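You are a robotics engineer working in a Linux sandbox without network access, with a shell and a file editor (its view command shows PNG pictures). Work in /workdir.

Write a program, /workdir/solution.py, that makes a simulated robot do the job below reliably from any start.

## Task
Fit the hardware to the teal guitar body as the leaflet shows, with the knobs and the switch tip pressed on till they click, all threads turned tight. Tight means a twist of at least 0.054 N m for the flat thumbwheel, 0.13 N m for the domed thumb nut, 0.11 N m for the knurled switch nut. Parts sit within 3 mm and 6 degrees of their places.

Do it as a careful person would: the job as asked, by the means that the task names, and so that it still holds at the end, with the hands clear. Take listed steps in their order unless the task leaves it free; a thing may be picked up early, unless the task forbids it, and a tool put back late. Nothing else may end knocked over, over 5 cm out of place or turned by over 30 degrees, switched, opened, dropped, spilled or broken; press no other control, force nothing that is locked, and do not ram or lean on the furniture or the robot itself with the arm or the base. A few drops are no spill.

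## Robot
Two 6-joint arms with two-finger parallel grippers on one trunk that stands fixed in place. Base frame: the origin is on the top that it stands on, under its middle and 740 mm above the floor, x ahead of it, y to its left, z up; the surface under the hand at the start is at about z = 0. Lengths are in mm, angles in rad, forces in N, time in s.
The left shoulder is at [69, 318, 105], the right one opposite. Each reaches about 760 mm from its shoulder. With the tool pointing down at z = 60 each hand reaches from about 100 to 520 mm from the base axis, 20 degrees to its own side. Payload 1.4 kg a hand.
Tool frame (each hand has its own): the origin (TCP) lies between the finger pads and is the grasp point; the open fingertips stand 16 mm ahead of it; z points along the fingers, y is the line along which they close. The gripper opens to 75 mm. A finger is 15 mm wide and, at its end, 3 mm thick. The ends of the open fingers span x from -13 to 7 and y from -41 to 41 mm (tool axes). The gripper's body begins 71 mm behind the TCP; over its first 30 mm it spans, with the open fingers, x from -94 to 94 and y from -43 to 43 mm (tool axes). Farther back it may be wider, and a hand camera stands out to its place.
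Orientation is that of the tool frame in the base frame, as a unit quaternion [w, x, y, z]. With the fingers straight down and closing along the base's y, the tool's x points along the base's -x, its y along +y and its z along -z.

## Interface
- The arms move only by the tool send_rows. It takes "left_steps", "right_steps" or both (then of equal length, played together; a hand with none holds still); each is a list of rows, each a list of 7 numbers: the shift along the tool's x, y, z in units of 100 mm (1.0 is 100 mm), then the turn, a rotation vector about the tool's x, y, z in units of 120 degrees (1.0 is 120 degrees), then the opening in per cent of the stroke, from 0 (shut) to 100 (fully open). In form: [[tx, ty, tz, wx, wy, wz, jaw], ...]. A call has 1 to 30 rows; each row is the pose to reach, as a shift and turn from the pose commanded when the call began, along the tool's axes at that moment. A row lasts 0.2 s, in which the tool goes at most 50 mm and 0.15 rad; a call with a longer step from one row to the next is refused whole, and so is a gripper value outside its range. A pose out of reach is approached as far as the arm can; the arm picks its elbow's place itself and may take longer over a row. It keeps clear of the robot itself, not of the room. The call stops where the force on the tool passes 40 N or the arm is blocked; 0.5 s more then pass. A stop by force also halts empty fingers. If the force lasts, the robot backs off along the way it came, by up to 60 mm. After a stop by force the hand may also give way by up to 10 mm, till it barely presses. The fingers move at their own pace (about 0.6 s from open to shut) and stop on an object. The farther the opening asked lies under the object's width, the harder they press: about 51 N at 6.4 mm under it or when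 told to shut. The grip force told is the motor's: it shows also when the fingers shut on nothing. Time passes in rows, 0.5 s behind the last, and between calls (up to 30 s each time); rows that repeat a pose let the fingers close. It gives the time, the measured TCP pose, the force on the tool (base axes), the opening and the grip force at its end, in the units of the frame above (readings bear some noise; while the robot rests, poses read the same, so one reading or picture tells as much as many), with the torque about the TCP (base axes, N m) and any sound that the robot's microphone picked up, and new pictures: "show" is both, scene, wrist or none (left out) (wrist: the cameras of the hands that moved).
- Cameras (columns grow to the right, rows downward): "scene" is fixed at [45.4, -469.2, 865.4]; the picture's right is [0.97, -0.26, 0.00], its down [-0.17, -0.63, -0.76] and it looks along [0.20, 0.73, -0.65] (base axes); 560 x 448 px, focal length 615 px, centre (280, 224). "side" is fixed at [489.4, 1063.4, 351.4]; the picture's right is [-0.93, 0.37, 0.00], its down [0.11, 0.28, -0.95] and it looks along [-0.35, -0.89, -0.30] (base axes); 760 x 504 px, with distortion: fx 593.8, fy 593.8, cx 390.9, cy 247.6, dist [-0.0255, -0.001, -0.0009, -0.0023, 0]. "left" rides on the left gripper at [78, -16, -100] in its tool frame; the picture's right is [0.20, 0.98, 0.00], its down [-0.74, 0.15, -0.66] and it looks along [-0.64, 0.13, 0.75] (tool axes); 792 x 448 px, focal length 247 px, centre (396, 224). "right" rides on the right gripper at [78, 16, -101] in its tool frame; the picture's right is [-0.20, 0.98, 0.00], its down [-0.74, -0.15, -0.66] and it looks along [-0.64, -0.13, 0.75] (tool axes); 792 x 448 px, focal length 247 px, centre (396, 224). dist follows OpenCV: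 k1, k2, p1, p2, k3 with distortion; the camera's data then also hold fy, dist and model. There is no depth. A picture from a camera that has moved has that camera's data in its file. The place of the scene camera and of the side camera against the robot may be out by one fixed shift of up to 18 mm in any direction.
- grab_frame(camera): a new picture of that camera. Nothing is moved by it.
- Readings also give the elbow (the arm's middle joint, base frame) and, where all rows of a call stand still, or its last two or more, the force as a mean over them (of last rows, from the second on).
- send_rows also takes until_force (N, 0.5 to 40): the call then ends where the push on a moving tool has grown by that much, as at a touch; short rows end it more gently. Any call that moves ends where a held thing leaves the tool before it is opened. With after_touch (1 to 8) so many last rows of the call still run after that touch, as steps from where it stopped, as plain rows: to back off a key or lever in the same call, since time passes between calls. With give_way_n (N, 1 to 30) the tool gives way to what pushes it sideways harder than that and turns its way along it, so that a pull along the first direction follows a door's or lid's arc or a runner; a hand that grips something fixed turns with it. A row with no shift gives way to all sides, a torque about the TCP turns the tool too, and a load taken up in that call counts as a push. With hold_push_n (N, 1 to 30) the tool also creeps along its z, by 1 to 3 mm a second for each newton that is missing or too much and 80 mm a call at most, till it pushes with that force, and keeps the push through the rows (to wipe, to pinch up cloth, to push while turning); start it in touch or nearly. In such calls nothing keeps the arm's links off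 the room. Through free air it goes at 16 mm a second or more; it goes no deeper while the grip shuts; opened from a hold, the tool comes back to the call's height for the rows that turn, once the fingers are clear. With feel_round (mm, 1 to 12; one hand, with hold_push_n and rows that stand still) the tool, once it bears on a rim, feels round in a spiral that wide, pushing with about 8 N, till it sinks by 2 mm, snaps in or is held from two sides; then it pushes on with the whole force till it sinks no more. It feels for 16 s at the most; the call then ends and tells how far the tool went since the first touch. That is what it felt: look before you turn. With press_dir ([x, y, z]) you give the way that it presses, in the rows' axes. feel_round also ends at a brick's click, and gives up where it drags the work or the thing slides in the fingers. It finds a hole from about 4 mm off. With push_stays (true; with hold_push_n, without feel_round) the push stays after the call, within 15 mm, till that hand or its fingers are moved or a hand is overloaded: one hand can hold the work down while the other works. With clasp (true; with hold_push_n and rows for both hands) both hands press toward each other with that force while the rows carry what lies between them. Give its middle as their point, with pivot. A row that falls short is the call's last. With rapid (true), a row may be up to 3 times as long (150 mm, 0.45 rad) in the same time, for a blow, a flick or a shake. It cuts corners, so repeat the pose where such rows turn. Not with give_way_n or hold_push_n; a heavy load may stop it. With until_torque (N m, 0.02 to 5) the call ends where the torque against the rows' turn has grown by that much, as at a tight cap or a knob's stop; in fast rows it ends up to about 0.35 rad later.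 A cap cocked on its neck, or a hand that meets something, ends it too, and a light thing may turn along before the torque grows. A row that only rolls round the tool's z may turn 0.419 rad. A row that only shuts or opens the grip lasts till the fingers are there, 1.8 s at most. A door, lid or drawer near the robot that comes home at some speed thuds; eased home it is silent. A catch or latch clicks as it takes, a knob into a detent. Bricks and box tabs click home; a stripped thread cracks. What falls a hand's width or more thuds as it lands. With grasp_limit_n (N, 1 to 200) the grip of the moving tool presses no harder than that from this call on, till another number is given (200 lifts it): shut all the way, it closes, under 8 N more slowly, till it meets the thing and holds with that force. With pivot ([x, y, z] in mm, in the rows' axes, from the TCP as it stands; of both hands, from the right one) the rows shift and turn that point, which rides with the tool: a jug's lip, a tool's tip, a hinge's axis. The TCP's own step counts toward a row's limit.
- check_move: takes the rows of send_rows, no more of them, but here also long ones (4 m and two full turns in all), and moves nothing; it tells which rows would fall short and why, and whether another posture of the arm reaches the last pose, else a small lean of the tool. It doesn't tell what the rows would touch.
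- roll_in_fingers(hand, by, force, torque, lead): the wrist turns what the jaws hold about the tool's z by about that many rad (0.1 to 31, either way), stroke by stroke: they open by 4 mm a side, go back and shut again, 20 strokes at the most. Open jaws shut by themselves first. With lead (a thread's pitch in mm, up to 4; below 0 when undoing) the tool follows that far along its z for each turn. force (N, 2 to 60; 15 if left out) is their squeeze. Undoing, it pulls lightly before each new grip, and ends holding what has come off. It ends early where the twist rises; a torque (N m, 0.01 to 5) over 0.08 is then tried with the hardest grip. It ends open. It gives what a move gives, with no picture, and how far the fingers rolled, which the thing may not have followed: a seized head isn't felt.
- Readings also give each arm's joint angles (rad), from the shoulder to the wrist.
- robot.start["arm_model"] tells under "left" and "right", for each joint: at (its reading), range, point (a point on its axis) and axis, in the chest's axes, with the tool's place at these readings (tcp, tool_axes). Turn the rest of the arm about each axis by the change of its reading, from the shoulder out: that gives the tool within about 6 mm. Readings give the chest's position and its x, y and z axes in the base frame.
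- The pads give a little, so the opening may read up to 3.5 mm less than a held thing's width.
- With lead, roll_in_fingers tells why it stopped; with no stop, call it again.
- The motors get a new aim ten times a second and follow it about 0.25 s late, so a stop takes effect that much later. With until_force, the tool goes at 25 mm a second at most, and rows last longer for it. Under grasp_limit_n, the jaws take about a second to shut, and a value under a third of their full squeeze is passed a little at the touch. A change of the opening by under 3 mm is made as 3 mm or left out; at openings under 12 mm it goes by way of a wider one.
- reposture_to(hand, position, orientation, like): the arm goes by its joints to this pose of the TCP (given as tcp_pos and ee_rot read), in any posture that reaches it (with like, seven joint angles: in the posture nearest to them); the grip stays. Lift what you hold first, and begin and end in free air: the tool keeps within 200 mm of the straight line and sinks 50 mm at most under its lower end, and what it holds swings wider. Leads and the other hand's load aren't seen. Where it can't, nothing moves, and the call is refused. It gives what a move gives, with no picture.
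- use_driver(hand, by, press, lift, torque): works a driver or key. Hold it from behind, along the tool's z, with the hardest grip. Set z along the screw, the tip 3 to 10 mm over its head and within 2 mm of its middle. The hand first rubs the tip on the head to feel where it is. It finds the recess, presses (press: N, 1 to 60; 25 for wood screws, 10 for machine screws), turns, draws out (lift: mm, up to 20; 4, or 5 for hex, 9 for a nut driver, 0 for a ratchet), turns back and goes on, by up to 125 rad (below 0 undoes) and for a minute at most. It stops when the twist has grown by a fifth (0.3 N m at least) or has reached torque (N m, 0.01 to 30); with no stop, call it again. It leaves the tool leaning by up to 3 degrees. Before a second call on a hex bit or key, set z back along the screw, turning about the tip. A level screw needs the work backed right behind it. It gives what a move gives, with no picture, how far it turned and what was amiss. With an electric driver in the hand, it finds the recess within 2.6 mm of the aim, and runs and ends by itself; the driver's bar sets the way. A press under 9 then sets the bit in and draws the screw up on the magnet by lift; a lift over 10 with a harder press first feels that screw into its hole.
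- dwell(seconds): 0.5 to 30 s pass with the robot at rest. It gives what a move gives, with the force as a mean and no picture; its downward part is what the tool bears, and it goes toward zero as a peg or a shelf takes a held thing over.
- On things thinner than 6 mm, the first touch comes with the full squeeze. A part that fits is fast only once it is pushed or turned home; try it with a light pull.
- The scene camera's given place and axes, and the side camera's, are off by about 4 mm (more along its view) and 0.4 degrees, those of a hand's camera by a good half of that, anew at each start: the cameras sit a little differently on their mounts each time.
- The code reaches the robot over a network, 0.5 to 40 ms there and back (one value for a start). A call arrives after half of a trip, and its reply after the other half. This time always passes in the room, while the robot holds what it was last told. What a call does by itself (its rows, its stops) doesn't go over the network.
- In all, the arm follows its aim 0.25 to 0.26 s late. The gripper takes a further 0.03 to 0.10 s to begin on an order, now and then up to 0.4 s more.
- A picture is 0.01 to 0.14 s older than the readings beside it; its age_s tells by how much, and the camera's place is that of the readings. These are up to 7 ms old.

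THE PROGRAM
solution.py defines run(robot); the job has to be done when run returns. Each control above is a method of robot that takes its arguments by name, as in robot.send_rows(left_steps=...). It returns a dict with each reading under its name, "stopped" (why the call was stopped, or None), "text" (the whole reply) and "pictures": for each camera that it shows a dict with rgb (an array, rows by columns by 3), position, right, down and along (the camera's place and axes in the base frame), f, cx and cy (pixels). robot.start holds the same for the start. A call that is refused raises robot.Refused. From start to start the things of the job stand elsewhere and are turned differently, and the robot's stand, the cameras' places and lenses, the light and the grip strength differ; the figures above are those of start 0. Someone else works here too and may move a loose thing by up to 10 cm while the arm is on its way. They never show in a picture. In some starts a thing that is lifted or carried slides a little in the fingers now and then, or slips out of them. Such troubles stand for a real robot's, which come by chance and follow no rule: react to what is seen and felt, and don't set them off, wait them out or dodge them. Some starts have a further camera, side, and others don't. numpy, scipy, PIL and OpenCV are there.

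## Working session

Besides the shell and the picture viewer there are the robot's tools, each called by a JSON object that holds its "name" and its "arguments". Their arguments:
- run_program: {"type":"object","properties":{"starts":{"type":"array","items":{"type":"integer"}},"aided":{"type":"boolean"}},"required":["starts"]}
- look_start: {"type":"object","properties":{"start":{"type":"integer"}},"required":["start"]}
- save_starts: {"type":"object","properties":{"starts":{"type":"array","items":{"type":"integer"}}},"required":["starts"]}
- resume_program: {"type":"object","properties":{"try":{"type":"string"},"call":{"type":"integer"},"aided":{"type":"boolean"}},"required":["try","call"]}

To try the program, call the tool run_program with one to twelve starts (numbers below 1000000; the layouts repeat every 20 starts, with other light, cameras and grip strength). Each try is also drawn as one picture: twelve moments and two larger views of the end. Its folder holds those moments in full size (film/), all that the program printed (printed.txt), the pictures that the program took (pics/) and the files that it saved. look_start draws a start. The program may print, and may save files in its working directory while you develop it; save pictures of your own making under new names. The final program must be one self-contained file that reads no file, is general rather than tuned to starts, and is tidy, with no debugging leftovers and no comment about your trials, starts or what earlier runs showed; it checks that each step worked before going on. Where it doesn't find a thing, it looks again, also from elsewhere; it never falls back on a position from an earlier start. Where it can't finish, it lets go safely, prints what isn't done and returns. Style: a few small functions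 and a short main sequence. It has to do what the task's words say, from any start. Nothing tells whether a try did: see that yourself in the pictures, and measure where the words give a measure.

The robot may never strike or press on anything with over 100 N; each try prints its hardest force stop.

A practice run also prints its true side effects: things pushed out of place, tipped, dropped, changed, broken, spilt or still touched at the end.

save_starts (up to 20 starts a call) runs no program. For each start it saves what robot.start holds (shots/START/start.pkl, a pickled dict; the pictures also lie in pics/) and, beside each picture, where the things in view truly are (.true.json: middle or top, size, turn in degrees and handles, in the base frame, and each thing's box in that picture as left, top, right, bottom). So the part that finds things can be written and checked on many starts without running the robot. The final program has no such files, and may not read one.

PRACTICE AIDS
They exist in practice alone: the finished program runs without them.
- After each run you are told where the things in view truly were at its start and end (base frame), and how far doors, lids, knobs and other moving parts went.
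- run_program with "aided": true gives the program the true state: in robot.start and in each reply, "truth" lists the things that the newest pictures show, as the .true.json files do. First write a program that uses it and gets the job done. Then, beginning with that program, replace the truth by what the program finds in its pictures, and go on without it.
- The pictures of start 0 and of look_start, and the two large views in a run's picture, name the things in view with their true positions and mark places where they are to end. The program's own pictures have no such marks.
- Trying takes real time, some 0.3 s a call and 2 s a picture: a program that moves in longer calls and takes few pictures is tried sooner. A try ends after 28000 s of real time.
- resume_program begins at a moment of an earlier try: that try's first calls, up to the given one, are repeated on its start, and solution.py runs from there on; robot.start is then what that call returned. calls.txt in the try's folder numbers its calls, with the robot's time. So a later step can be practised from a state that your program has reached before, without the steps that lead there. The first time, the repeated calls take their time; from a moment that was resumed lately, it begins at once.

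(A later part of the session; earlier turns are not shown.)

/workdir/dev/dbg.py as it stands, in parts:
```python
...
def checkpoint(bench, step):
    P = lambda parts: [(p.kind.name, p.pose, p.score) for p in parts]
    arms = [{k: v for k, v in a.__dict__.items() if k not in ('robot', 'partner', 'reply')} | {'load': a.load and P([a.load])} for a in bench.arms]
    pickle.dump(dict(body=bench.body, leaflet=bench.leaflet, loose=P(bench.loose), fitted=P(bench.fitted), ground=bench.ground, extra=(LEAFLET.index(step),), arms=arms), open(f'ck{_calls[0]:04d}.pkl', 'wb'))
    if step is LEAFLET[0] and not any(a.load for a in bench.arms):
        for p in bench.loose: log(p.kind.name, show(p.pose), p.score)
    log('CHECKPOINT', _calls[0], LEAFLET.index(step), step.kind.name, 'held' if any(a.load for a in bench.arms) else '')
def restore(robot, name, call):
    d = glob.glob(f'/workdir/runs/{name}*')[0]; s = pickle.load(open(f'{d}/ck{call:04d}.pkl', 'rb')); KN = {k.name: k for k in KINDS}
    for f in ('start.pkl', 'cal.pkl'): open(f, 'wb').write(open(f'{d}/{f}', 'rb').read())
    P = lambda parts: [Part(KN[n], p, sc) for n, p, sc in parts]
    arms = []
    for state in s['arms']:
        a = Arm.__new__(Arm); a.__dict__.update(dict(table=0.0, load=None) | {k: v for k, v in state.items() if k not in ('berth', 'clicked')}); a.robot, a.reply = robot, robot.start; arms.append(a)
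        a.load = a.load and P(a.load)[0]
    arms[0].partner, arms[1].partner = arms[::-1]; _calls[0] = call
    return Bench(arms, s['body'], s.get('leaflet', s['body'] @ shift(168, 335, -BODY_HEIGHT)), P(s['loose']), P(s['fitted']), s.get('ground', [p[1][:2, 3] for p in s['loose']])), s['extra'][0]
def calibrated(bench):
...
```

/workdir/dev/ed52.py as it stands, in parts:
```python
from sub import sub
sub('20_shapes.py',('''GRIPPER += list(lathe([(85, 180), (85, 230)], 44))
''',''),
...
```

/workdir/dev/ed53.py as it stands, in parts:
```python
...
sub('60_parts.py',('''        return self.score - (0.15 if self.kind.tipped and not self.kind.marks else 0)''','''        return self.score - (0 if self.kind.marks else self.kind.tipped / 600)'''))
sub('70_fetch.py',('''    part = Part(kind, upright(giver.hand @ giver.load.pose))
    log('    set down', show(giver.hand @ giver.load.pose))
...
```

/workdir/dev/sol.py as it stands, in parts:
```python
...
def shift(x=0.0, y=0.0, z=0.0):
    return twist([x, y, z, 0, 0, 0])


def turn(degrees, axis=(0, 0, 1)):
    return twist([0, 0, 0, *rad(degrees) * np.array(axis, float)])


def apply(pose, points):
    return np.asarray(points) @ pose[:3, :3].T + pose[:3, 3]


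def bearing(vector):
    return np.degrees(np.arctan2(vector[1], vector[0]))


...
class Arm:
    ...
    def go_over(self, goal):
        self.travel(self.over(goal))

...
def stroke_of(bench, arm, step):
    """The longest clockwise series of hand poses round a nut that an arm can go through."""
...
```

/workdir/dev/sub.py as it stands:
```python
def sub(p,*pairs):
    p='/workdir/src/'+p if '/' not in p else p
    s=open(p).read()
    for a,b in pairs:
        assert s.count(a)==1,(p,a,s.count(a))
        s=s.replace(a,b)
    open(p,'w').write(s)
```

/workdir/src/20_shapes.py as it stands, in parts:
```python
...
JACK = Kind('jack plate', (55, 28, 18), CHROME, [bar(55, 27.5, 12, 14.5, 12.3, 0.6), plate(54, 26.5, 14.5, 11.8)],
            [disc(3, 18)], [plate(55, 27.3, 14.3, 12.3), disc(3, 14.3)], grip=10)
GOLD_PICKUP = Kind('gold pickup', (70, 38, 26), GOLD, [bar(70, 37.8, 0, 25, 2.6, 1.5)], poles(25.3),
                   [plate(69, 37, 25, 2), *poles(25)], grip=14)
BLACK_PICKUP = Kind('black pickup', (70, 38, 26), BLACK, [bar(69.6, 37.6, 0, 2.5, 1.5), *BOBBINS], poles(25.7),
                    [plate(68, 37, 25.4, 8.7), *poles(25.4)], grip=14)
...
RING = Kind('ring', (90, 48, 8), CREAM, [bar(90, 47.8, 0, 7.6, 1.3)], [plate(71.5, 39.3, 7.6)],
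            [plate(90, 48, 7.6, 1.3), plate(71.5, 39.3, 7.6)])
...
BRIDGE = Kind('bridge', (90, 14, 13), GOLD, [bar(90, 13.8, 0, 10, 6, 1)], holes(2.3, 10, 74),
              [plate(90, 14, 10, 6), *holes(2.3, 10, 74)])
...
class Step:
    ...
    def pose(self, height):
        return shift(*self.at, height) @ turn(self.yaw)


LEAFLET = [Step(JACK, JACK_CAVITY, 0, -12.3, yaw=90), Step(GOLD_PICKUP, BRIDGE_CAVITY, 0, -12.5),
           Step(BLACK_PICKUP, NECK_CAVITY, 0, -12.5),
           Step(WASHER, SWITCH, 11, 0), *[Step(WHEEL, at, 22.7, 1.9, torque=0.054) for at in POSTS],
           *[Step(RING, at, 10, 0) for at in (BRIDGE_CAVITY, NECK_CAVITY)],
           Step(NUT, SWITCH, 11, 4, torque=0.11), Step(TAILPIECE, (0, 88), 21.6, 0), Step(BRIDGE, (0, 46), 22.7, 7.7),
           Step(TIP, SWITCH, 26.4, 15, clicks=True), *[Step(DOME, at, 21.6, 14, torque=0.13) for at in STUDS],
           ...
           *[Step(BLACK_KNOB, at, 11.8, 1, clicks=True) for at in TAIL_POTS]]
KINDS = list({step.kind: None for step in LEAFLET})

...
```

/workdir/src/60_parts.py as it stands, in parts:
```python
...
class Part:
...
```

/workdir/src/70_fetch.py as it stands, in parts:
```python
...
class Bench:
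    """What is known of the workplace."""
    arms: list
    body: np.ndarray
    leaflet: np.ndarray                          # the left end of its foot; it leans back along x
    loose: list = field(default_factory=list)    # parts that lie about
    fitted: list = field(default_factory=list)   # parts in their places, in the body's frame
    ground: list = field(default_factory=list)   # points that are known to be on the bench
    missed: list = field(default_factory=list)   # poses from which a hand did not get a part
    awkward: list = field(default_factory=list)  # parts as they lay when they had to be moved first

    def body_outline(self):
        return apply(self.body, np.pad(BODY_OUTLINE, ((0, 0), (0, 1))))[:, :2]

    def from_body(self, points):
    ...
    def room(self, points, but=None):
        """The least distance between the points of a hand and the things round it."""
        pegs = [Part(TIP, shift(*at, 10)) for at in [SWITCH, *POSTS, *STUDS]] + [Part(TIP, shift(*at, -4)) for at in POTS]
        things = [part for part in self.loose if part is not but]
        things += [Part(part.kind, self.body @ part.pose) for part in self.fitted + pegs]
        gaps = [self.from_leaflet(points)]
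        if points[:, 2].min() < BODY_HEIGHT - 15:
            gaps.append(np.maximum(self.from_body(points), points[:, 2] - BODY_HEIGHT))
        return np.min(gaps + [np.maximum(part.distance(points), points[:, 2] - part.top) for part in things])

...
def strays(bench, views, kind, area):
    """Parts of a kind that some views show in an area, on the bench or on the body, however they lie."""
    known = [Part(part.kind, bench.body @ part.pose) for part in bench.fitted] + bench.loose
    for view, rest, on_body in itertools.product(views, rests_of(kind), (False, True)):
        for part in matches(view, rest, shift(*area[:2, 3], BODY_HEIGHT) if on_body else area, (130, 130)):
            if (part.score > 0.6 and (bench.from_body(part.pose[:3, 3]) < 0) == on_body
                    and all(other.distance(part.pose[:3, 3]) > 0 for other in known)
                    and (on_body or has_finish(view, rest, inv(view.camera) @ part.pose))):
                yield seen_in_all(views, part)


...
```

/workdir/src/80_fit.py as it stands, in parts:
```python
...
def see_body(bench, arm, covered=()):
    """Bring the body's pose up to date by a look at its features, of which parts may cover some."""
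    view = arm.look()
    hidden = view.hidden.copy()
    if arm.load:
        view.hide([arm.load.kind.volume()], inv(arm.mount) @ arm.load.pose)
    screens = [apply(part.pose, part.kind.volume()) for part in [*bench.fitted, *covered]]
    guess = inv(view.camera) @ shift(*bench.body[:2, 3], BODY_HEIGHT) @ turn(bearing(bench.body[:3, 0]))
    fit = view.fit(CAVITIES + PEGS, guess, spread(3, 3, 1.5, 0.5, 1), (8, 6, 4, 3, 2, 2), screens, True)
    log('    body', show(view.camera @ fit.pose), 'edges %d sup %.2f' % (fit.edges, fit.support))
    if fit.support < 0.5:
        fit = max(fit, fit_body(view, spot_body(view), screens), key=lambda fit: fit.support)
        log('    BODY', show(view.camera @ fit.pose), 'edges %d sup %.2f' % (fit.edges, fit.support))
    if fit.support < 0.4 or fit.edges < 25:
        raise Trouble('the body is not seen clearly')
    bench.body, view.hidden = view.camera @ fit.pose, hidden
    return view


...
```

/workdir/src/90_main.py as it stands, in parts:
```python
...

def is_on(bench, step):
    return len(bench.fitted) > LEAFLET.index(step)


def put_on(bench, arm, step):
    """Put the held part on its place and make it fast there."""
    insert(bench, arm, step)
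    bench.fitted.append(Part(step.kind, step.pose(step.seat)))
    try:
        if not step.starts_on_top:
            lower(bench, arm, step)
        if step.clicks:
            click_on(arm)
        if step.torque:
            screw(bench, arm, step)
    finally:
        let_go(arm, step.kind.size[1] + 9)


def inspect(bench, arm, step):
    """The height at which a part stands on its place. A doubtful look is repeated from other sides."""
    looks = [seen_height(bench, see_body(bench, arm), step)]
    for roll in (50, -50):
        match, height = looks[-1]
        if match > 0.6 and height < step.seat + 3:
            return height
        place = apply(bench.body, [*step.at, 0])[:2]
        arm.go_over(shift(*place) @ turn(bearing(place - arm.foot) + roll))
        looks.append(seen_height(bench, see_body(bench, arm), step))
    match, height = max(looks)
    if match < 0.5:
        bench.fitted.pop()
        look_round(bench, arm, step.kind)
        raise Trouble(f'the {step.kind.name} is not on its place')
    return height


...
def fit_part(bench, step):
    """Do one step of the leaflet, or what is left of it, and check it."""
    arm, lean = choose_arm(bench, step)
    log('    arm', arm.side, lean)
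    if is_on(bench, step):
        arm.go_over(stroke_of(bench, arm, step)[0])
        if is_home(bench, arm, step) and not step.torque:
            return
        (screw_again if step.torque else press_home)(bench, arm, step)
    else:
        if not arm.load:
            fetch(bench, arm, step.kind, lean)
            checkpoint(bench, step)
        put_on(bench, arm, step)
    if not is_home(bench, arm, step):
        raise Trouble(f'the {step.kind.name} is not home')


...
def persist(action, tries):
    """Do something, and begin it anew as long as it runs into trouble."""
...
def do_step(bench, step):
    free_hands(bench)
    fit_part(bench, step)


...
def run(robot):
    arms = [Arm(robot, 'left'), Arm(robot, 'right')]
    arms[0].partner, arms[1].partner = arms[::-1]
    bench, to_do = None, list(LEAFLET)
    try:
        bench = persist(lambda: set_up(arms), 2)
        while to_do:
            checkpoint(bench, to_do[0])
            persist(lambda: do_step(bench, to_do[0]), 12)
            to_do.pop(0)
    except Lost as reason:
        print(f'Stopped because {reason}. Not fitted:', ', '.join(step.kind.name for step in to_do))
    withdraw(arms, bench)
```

```bash
cd /workdir; rm -rf src_v11; cp -r src src_v11; cd dev; cat > /tmp/ed.py <<'E'
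from sub import sub
sub('70_fetch.py',
("    fitted: list = field(default_factory=list)   # parts in their places, in the body's frame",
 "    fitted: dict = field(default_factory=dict)   # for the steps begun, their parts in the body's frame"),
("for part in self.fitted + pegs]","for part in [*self.fitted.values(), *pegs]]"),
("for part in bench.fitted] + bench.loose","for part in bench.fitted.values()] + bench.loose"))
sub('80_fit.py',("[*bench.fitted, *covered]","[*bench.fitted.values(), *covered]"))
sub('90_main.py',
('''def is_on(bench, step):
    return len(bench.fitted) > LEAFLET.index(step)


''',''),
("bench.fitted.append(Part(step.kind, step.pose(step.seat)))","bench.fitted[step] = Part(step.kind, step.pose(step.seat))"),
("bench.fitted.pop()","del bench.fitted[step]"),
("if is_on(bench, step):","if step in bench.fitted:"),
('''    bench, to_do = None, list(LEAFLET)
''','''    bench, done = None, set()
'''),
('''        while to_do:
            checkpoint(bench, to_do[0])
            persist(lambda: do_step(bench, to_do[0]), 12)
            to_do.pop(0)
''','''        for step in LEAFLET + CHECKED_AGAIN:
            checkpoint(bench, step)
            done.discard(step)
            persist(lambda: do_step(bench, step), 12)
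            done.add(step)
'''),
("', '.join(step.kind.name for step in to_do))","', '.join(step.kind.name for step in LEAFLET if step not in done))"))
sub('20_shapes.py',("KINDS = list({step.kind: None for step in LEAFLET})",
'''# Nothing but their weight holds these parts, so later steps may have knocked them off.
CHECKED_AGAIN = [step for step in LEAFLET if step.kind in (JACK, GOLD_PICKUP, BLACK_PICKUP, RING, BRIDGE)]
KINDS = list({step.kind: None for step in LEAFLET})'''))
E
PYTHONPATH=. python3 /tmp/ed.py
sed -i "s/fitted=P(bench.fitted)/fitted=P(bench.fitted.values())/; s/P(s\['loose'\]), P(s\['fitted'\])/P(s['loose']), dict(zip(LEAFLET, P(s['fitted'])))/" dbg.py
grep -n "fitted" ../src/*.py dbg.py | cut -c1-170; cat ../src/60_parts.py; sed -n 1,94p ../src/20_shapes.py | tail -45
```

```text
../src/70_fetch.py:18:    fitted: dict = field(default_factory=dict)   # for the steps begun, their parts in the body's frame
../src/70_fetch.py:40:        things += [Part(part.kind, self.body @ part.pose) for part in [*self.fitted.values(), *pegs]]
../src/70_fetch.py:79:    known = [Part(part.kind, bench.body @ part.pose) for part in bench.fitted.values()] + bench.loose
../src/80_fit.py:16:    screens = [apply(part.pose, part.kind.volume()) for part in [*bench.fitted.values(), *covered]]
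../src/90_main.py:8:    bench.fitted[step] = Part(step.kind, step.pose(step.seat))
../src/90_main.py:32:        del bench.fitted[step]
../src/90_main.py:46:    if step in bench.fitted:
../src/90_main.py:121:        print(f'Stopped because {reason}. Not fitted:', ', '.join(step.kind.name for step in LEAFLET if step not in done))
dbg.py:34:    pickle.dump(dict(body=bench.body, leaflet=bench.leaflet, loose=P(bench.loose), fitted=P(bench.fitted.values()), ground=bench.ground, extra=(LEAFLET.index(st
dbg.py:47:    return Bench(arms, s['body'], s.get('leaflet', s['body'] @ shift(168, 335, -BODY_HEIGHT)), P(s['loose']), dict(zip(LEAFLET, P(s['fitted']))), s.get('ground'


# ------------------------------------------------------------------ finding loose parts

CELL = 1.25


@functools.lru_cache(None)
def stencil(kind, yaw):
    """The grain of a part's face."""
    half = int(np.hypot(*kind.size[:2]) / 2 / CELL) + 4
    image = np.zeros((4 * (2 * half + 1),) * 2, np.float32)
    for k, outline in enumerate(kind.face):
        corners = (apply(turn(yaw), outline)[:, 1::-1] / CELL + half) * 4 + 1.5
        cv2.fillConvexPoly(image, np.round(corners * 16).astype(np.int32), 0 if k else 1, shift=4)
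    image = cv2.resize(cv2.GaussianBlur(image, (0, 0), 1.5), None, fx=0.25, fy=0.25, interpolation=cv2.INTER_AREA)
    lines = grain(image, 0.3)
    return lines / abs(lines).sum()


def likely_places(view, kind, area, reach):
    """Poses within reach of a level frame's origin at which a kind's face matches the view best."""
    xs, ys = (span(half, CELL) for half in reach)
    colour, seen = view.from_above(area @ shift(z=kind.face[0][0, 2]), xs, ys)
    lines = colour_grain(colour) * cv2.erode(seen.astype(np.uint8), np.ones((3, 3)))
    yaws = [0] if kind.round else range(0, 180, 4)
    size = [cv2.getOptimalDFTSize(n) for n in lines.shape]
    spectrum, matches = fft.fft2(lines.astype(np.complex64), size), []
    for yaw in yaws:
        half = len(stencil(kind, yaw)) // 2
        match = fft.ifft2(spectrum * fft.fft2(stencil(kind, yaw).astype(np.complex64), size).conj()).real
        matches.append(np.roll(match, (half, half), (0, 1))[:len(xs), :len(ys)])
    best, which = np.max(matches, axis=0), np.argmax(matches, axis=0)
    peaks = np.argwhere((best == cv2.dilate(best, np.ones((9, 9)))) & (best > 0.4))
    peaks = sorted(peaks, key=lambda peak: -best[tuple(peak)])[:20 if kind.small else 5]
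    return [area @ shift(xs[i], ys[j]) @ turn(yaws[which[i, j]] + flip)
            for i, j in peaks for flip in ((0, 180) if 0 < kind.tipped < 180 else (0,))]


@dataclass(eq=False)
class Part:
    kind: Kind
    pose: np.ndarray
    score: float = 1.0

    place = property(lambda self: self.pose[:2, 3])
    top = property(lambda self: self.pose[2, 3] + self.kind.size[2])

    @property
    def merit(self):
        """Its score, less a doubt if nothing but its outline tells that it has fallen over."""
        return self.score - (0 if self.kind.marks else self.kind.tipped / 600)

    def distance(self, points):
        """How far points lie from it, as seen from above."""
        local = abs(apply(inv(self.pose), points)[..., :2])
        half = np.array(self.kind.size[:2]) / 2
        return norm(local, axis=-1) - half[0] if self.kind.round else norm(np.maximum(local - half, 0), axis=-1)


def has_finish(view, kind, pose):
    """Whether a thing has a part's colour, and bare bench round it."""
    height = kind.size[2] if kind.tipped else kind.face[0][0, 2]
    rim = kind.footprint(4)
    rim[:, 2] = np.where(rim[:, :2] @ inv(pose)[:2, 3] < 0, height, 0)
    face = kind.face[0] * [*(1 - 3.6 / np.ptp(kind.face[0], axis=0)[:2]), 1]
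    rim, face = (view.project(pose, np.vstack([loop, (loop + np.roll(loop, 1, 0)) / 2])) for loop in (rim, face))
    if view.shows(face).mean() < 0.7 or view.shows(rim).mean() < 0.3:
        return False
    rim, face = (tones(sample(view.image, pixels[view.shows(pixels)])) for pixels in (rim, face))
    contrast = np.median(face, 0) - np.median(rim, 0)
    wooden = (abs(rim - view.bench_tones) < [0.8, 0.3, 0.09]).all(1).mean()
    return wooden > 0.6 and (contrast > kind.finish[0]).all() and (contrast < kind.finish[1]).all()


def match(view, kind, rough):
    """The part that fits a view best, near a rough pose."""
    pose = view.fit(kind.shape, inv(view.camera) @ rough, spread(2, 2, 0.7, 0.2, 2), (3, 2, 2)).pose
    return Part(kind, view.camera @ pose, view.likeness(kind, pose))


def matches(view, kind, area, reach):
    """Things in an area that have the outlines of a kind of part."""
    return [match(view, kind, rough) for rough in likely_places(view, kind, area, reach)]


def seen_in_all(views, part):
    """A part, scored by all the views that show its place."""
    scores = [match(view, part.kind, part.pose).score for view in views
              if view.shows(view.project(inv(view.camera) @ part.pose, part.kind.volume())).mean() > 0.8]
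    return Part(part.kind, upright(part.pose), sum(scores) / max(len(scores), 1.5))


def parts_in(view, kinds, least_score):
    """The parts that a view shows standing on the bench."""
    ahead = min(150, view.camera[2, 3] * np.tan(rad(tilt(view.camera))) - 50)
    area = shift(*view.camera[:2, 3]) @ turn(bearing(view.camera[:3, 2])) @ shift(ahead)
    return [part for kind in kinds for part in matches(view, kind, area, (160, 280))
            if part.score > least_score and has_finish(view, kind, inv(view.camera) @ part.pose)]


def sift(sightings):
    """One part for each thing that was seen, the likeliest first. Big parts rule out small ones in their place."""
    def evidence(part):
        return part.merit + norm([other.merit for other in sightings
                                  if other.kind is part.kind and norm(other.place - part.place) < 12], 8)

    parts = []
    for part in sorted(sightings, key=lambda part: -evidence(part) - 0.2 * np.log(np.prod(part.kind.size))):
        if all(other.distance(part.pose[:3, 3]) > 8 and part.distance(other.pose[:3, 3]) > 8 for other in parts):
            parts.append(part)
    return sorted(parts, key=lambda part: -evidence(part))
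    edges = [corners[:, k] + share * (corners[:, k + 1] - corners[:, k]) for k in (0, 1) for share in np.arange(8) / 8]
    return np.vstack([np.reshape(edges, (-1, 3)), GRIPPER])


# The body's origin is on its top, in the middle of the cavity next to the bridge.
# Its edge is rounded off beyond the outline of the flat top.
BODY_HEIGHT, BODY_ROUNDING = 44.0, 5.0
BODY_OUTLINE = np.float32([
    (-80.2, 153.1), (-104.7, 140.2), (-122.5, 123.8), (-134.9, 104.3), (-141.8, 82.3), (-143, 59.6), (-138.5, 36.4),
    (-128.9, 11.4), (-98.7, -46.1), (-95.2, -56.5), (-93, -68.3), (-93.6, -81.4), (-98.2, -96.6), (-112, -129.9),
    (-116.1, -149.2), (-115.6, -165.1), (-111.4, -181.2), (-104.6, -193.7), (-95.2, -202.1), (-88.1, -203.8),
    (-79.3, -201.1), (-72, -193.7), (-65.9, -182.4), (-55.4, -156), (-49.7, -148.9), (-45.1, -146.6),
    (-37.5, -148.9), (-24.6, -160), (-13.7, -163.3), (-1.9, -163.4), (27.8, -159.9), (44.8, -161.2), (49.2, -162.4),
    (56.3, -174.2), (61.2, -187.7), (70.6, -227.5), (75.7, -239), (86.3, -248.2), (93.1, -250.3), (100.7, -248.7),
    (104.6, -245.4), (112.8, -234.5), (119.2, -214.9), (121.9, -190.8), (120.3, -167.5), (114.8, -144.4),
    (99.6, -104), (95.2, -86.4), (95, -71.2), (97.9, -56.8), (104.1, -40.6), (128.7, 7.4), (137.4, 29.7),
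    (142.8, 51.2), (144.5, 71.9), (143, 91.4), (138.6, 105.5), (132.8, 111.9), (126.7, 113.2), (101.8, 107),
    (90.1, 105.7), (76.6, 108.3), (63.3, 116), (52.1, 125.5), (32.9, 143.8), (22.4, 152), (11.9, 157.7),
    (-0.5, 161.6), (-24.5, 163.7), (-52.3, 160.9)])
LEAFLET_FOOT = shift(168, 335, -BODY_HEIGHT)
BRIDGE_CAVITY, NECK_CAVITY, JACK_CAVITY, SWITCH = (0, 0), (0, -76), (-78, -32), (72, -90)
POSTS, STUDS = [(-37, 46), (37, 46)], [(-41, 88), (41, 88)]
NECK_POTS, TAIL_POTS = [(-110, 26), (-80, 58)], [(-116, 84), (-82, 122)]
POTS = NECK_POTS + TAIL_POTS
CAVITIES = [plate(71.4, 39.4, 0, 0, *BRIDGE_CAVITY), plate(71.4, 39.4, 0, 0, *NECK_CAVITY),
            plate(19.4, 41.4, 0, 0, *JACK_CAVITY), plate(44, 45.2, 0, 0, 0, -135.7)]
PEGS = ([peg(1.9, 1.9, 22.7, *at) for at in POSTS] + [lathe([(5.1, 0), (5.1, 1.9)], *at) for at in POSTS]
        + [peg(2.9, 2, 11.8, *at) for at in POTS] + [lathe([(4.7, 0), (4.7, 2)], *at) for at in POTS]
        + [peg(2.8, 0, 21.6, *at) for at in STUDS] + [peg(5.7, 0, 11, *SWITCH), peg(1.8, 11, 26.4, *SWITCH)])


# Least and most brightness, warmth and greenness of a finish, against the bench round it.
GOLD, CHROME = ((-9, -9, 0.07), (9, 9, 9)), ((-1, -9, -9), (9, -0.02, 0.04))
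BLACK, CREAM = ((-9, -9, -9), (-0.2, 0.12, 0.05)), ((0.15, -9, -9), (9, 0.07, 0.09))
ORANGE, MIXED = ((-0.5, 0.3, -9), (9, 9, 9)), ((-9, -9, -9), (9, 9, 9))


@dataclass(eq=False)
class Kind:
    """A kind of part."""
    name: str
    size: tuple     # length, width and height
    finish: tuple
    solids: list    # the outlines that a camera can rely on
    marks: list     # holes and other flat outlines on them
```

```bash
cd /workdir/dev; cat > /tmp/ed.py <<'E'
from sub import sub
sub('90_main.py',
('''def inspect(bench, arm, step):
''','''def hover(bench, arm, step, roll):
    place = apply(bench.body, [*step.at, 0])[:2]
    arm.go_over(shift(*place) @ turn(bearing(place - arm.foot) + roll))


def inspect(bench, arm, step):
'''),
('''        place = apply(bench.body, [*step.at, 0])[:2]
        arm.go_over(shift(*place) @ turn(bearing(place - arm.foot) + roll))
        looks''','''        hover(bench, arm, step, roll)
        looks'''),
("        arm.go_over(stroke_of(bench, arm, step)[0])\n","        hover(bench, arm, step, 0)\n"))
E
PYTHONPATH=. python3 /tmp/ed.py; sed -n 1,62p ../src/90_main.py; python3 build.py dbg.py e_mech.py
```

```text
# ------------------------------------------------------------------ the job

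def put_on(bench, arm, step):
    """Put the held part on its place and make it fast there."""
    insert(bench, arm, step)
    bench.fitted[step] = Part(step.kind, step.pose(step.seat))
    try:
        if not step.starts_on_top:
            lower(bench, arm, step)
        if step.clicks:
            click_on(arm)
        if step.torque:
            screw(bench, arm, step)
    finally:
        let_go(arm, step.kind.size[1] + 9)


def hover(bench, arm, step, roll):
    place = apply(bench.body, [*step.at, 0])[:2]
    arm.go_over(shift(*place) @ turn(bearing(place - arm.foot) + roll))


def inspect(bench, arm, step):
    """The height at which a part stands on its place. A doubtful look is repeated from other sides."""
    looks = [seen_height(bench, see_body(bench, arm), step)]
    for roll in (50, -50):
        match, height = looks[-1]
        if match > 0.6 and height < step.seat + 3:
            return height
        hover(bench, arm, step, roll)
        looks.append(seen_height(bench, see_body(bench, arm), step))
    match, height = max(looks)
    if match < 0.5:
        del bench.fitted[step]
        look_round(bench, arm, step.kind)
        raise Trouble(f'the {step.kind.name} is not on its place')
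    return height


def is_home(bench, arm, step):
    return inspect(bench, arm, step) < step.seat + 3 and (arm.clicked or not step.clicks)


def fit_part(bench, step):
    """Do one step of the leaflet, or what is left of it, and check it."""
    arm, lean = choose_arm(bench, step)
    log('    arm', arm.side, lean)
    if step in bench.fitted:
        hover(bench, arm, step, 0)
        if is_home(bench, arm, step) and not step.torque:
            return
        (screw_again if step.torque else press_home)(bench, arm, step)
    else:
        if not arm.load:
            fetch(bench, arm, step.kind, lean)
            checkpoint(bench, step)
        put_on(bench, arm, step)
    if not is_home(bench, arm, step):
        raise Trouble(f'the {step.kind.name} is not home')
```

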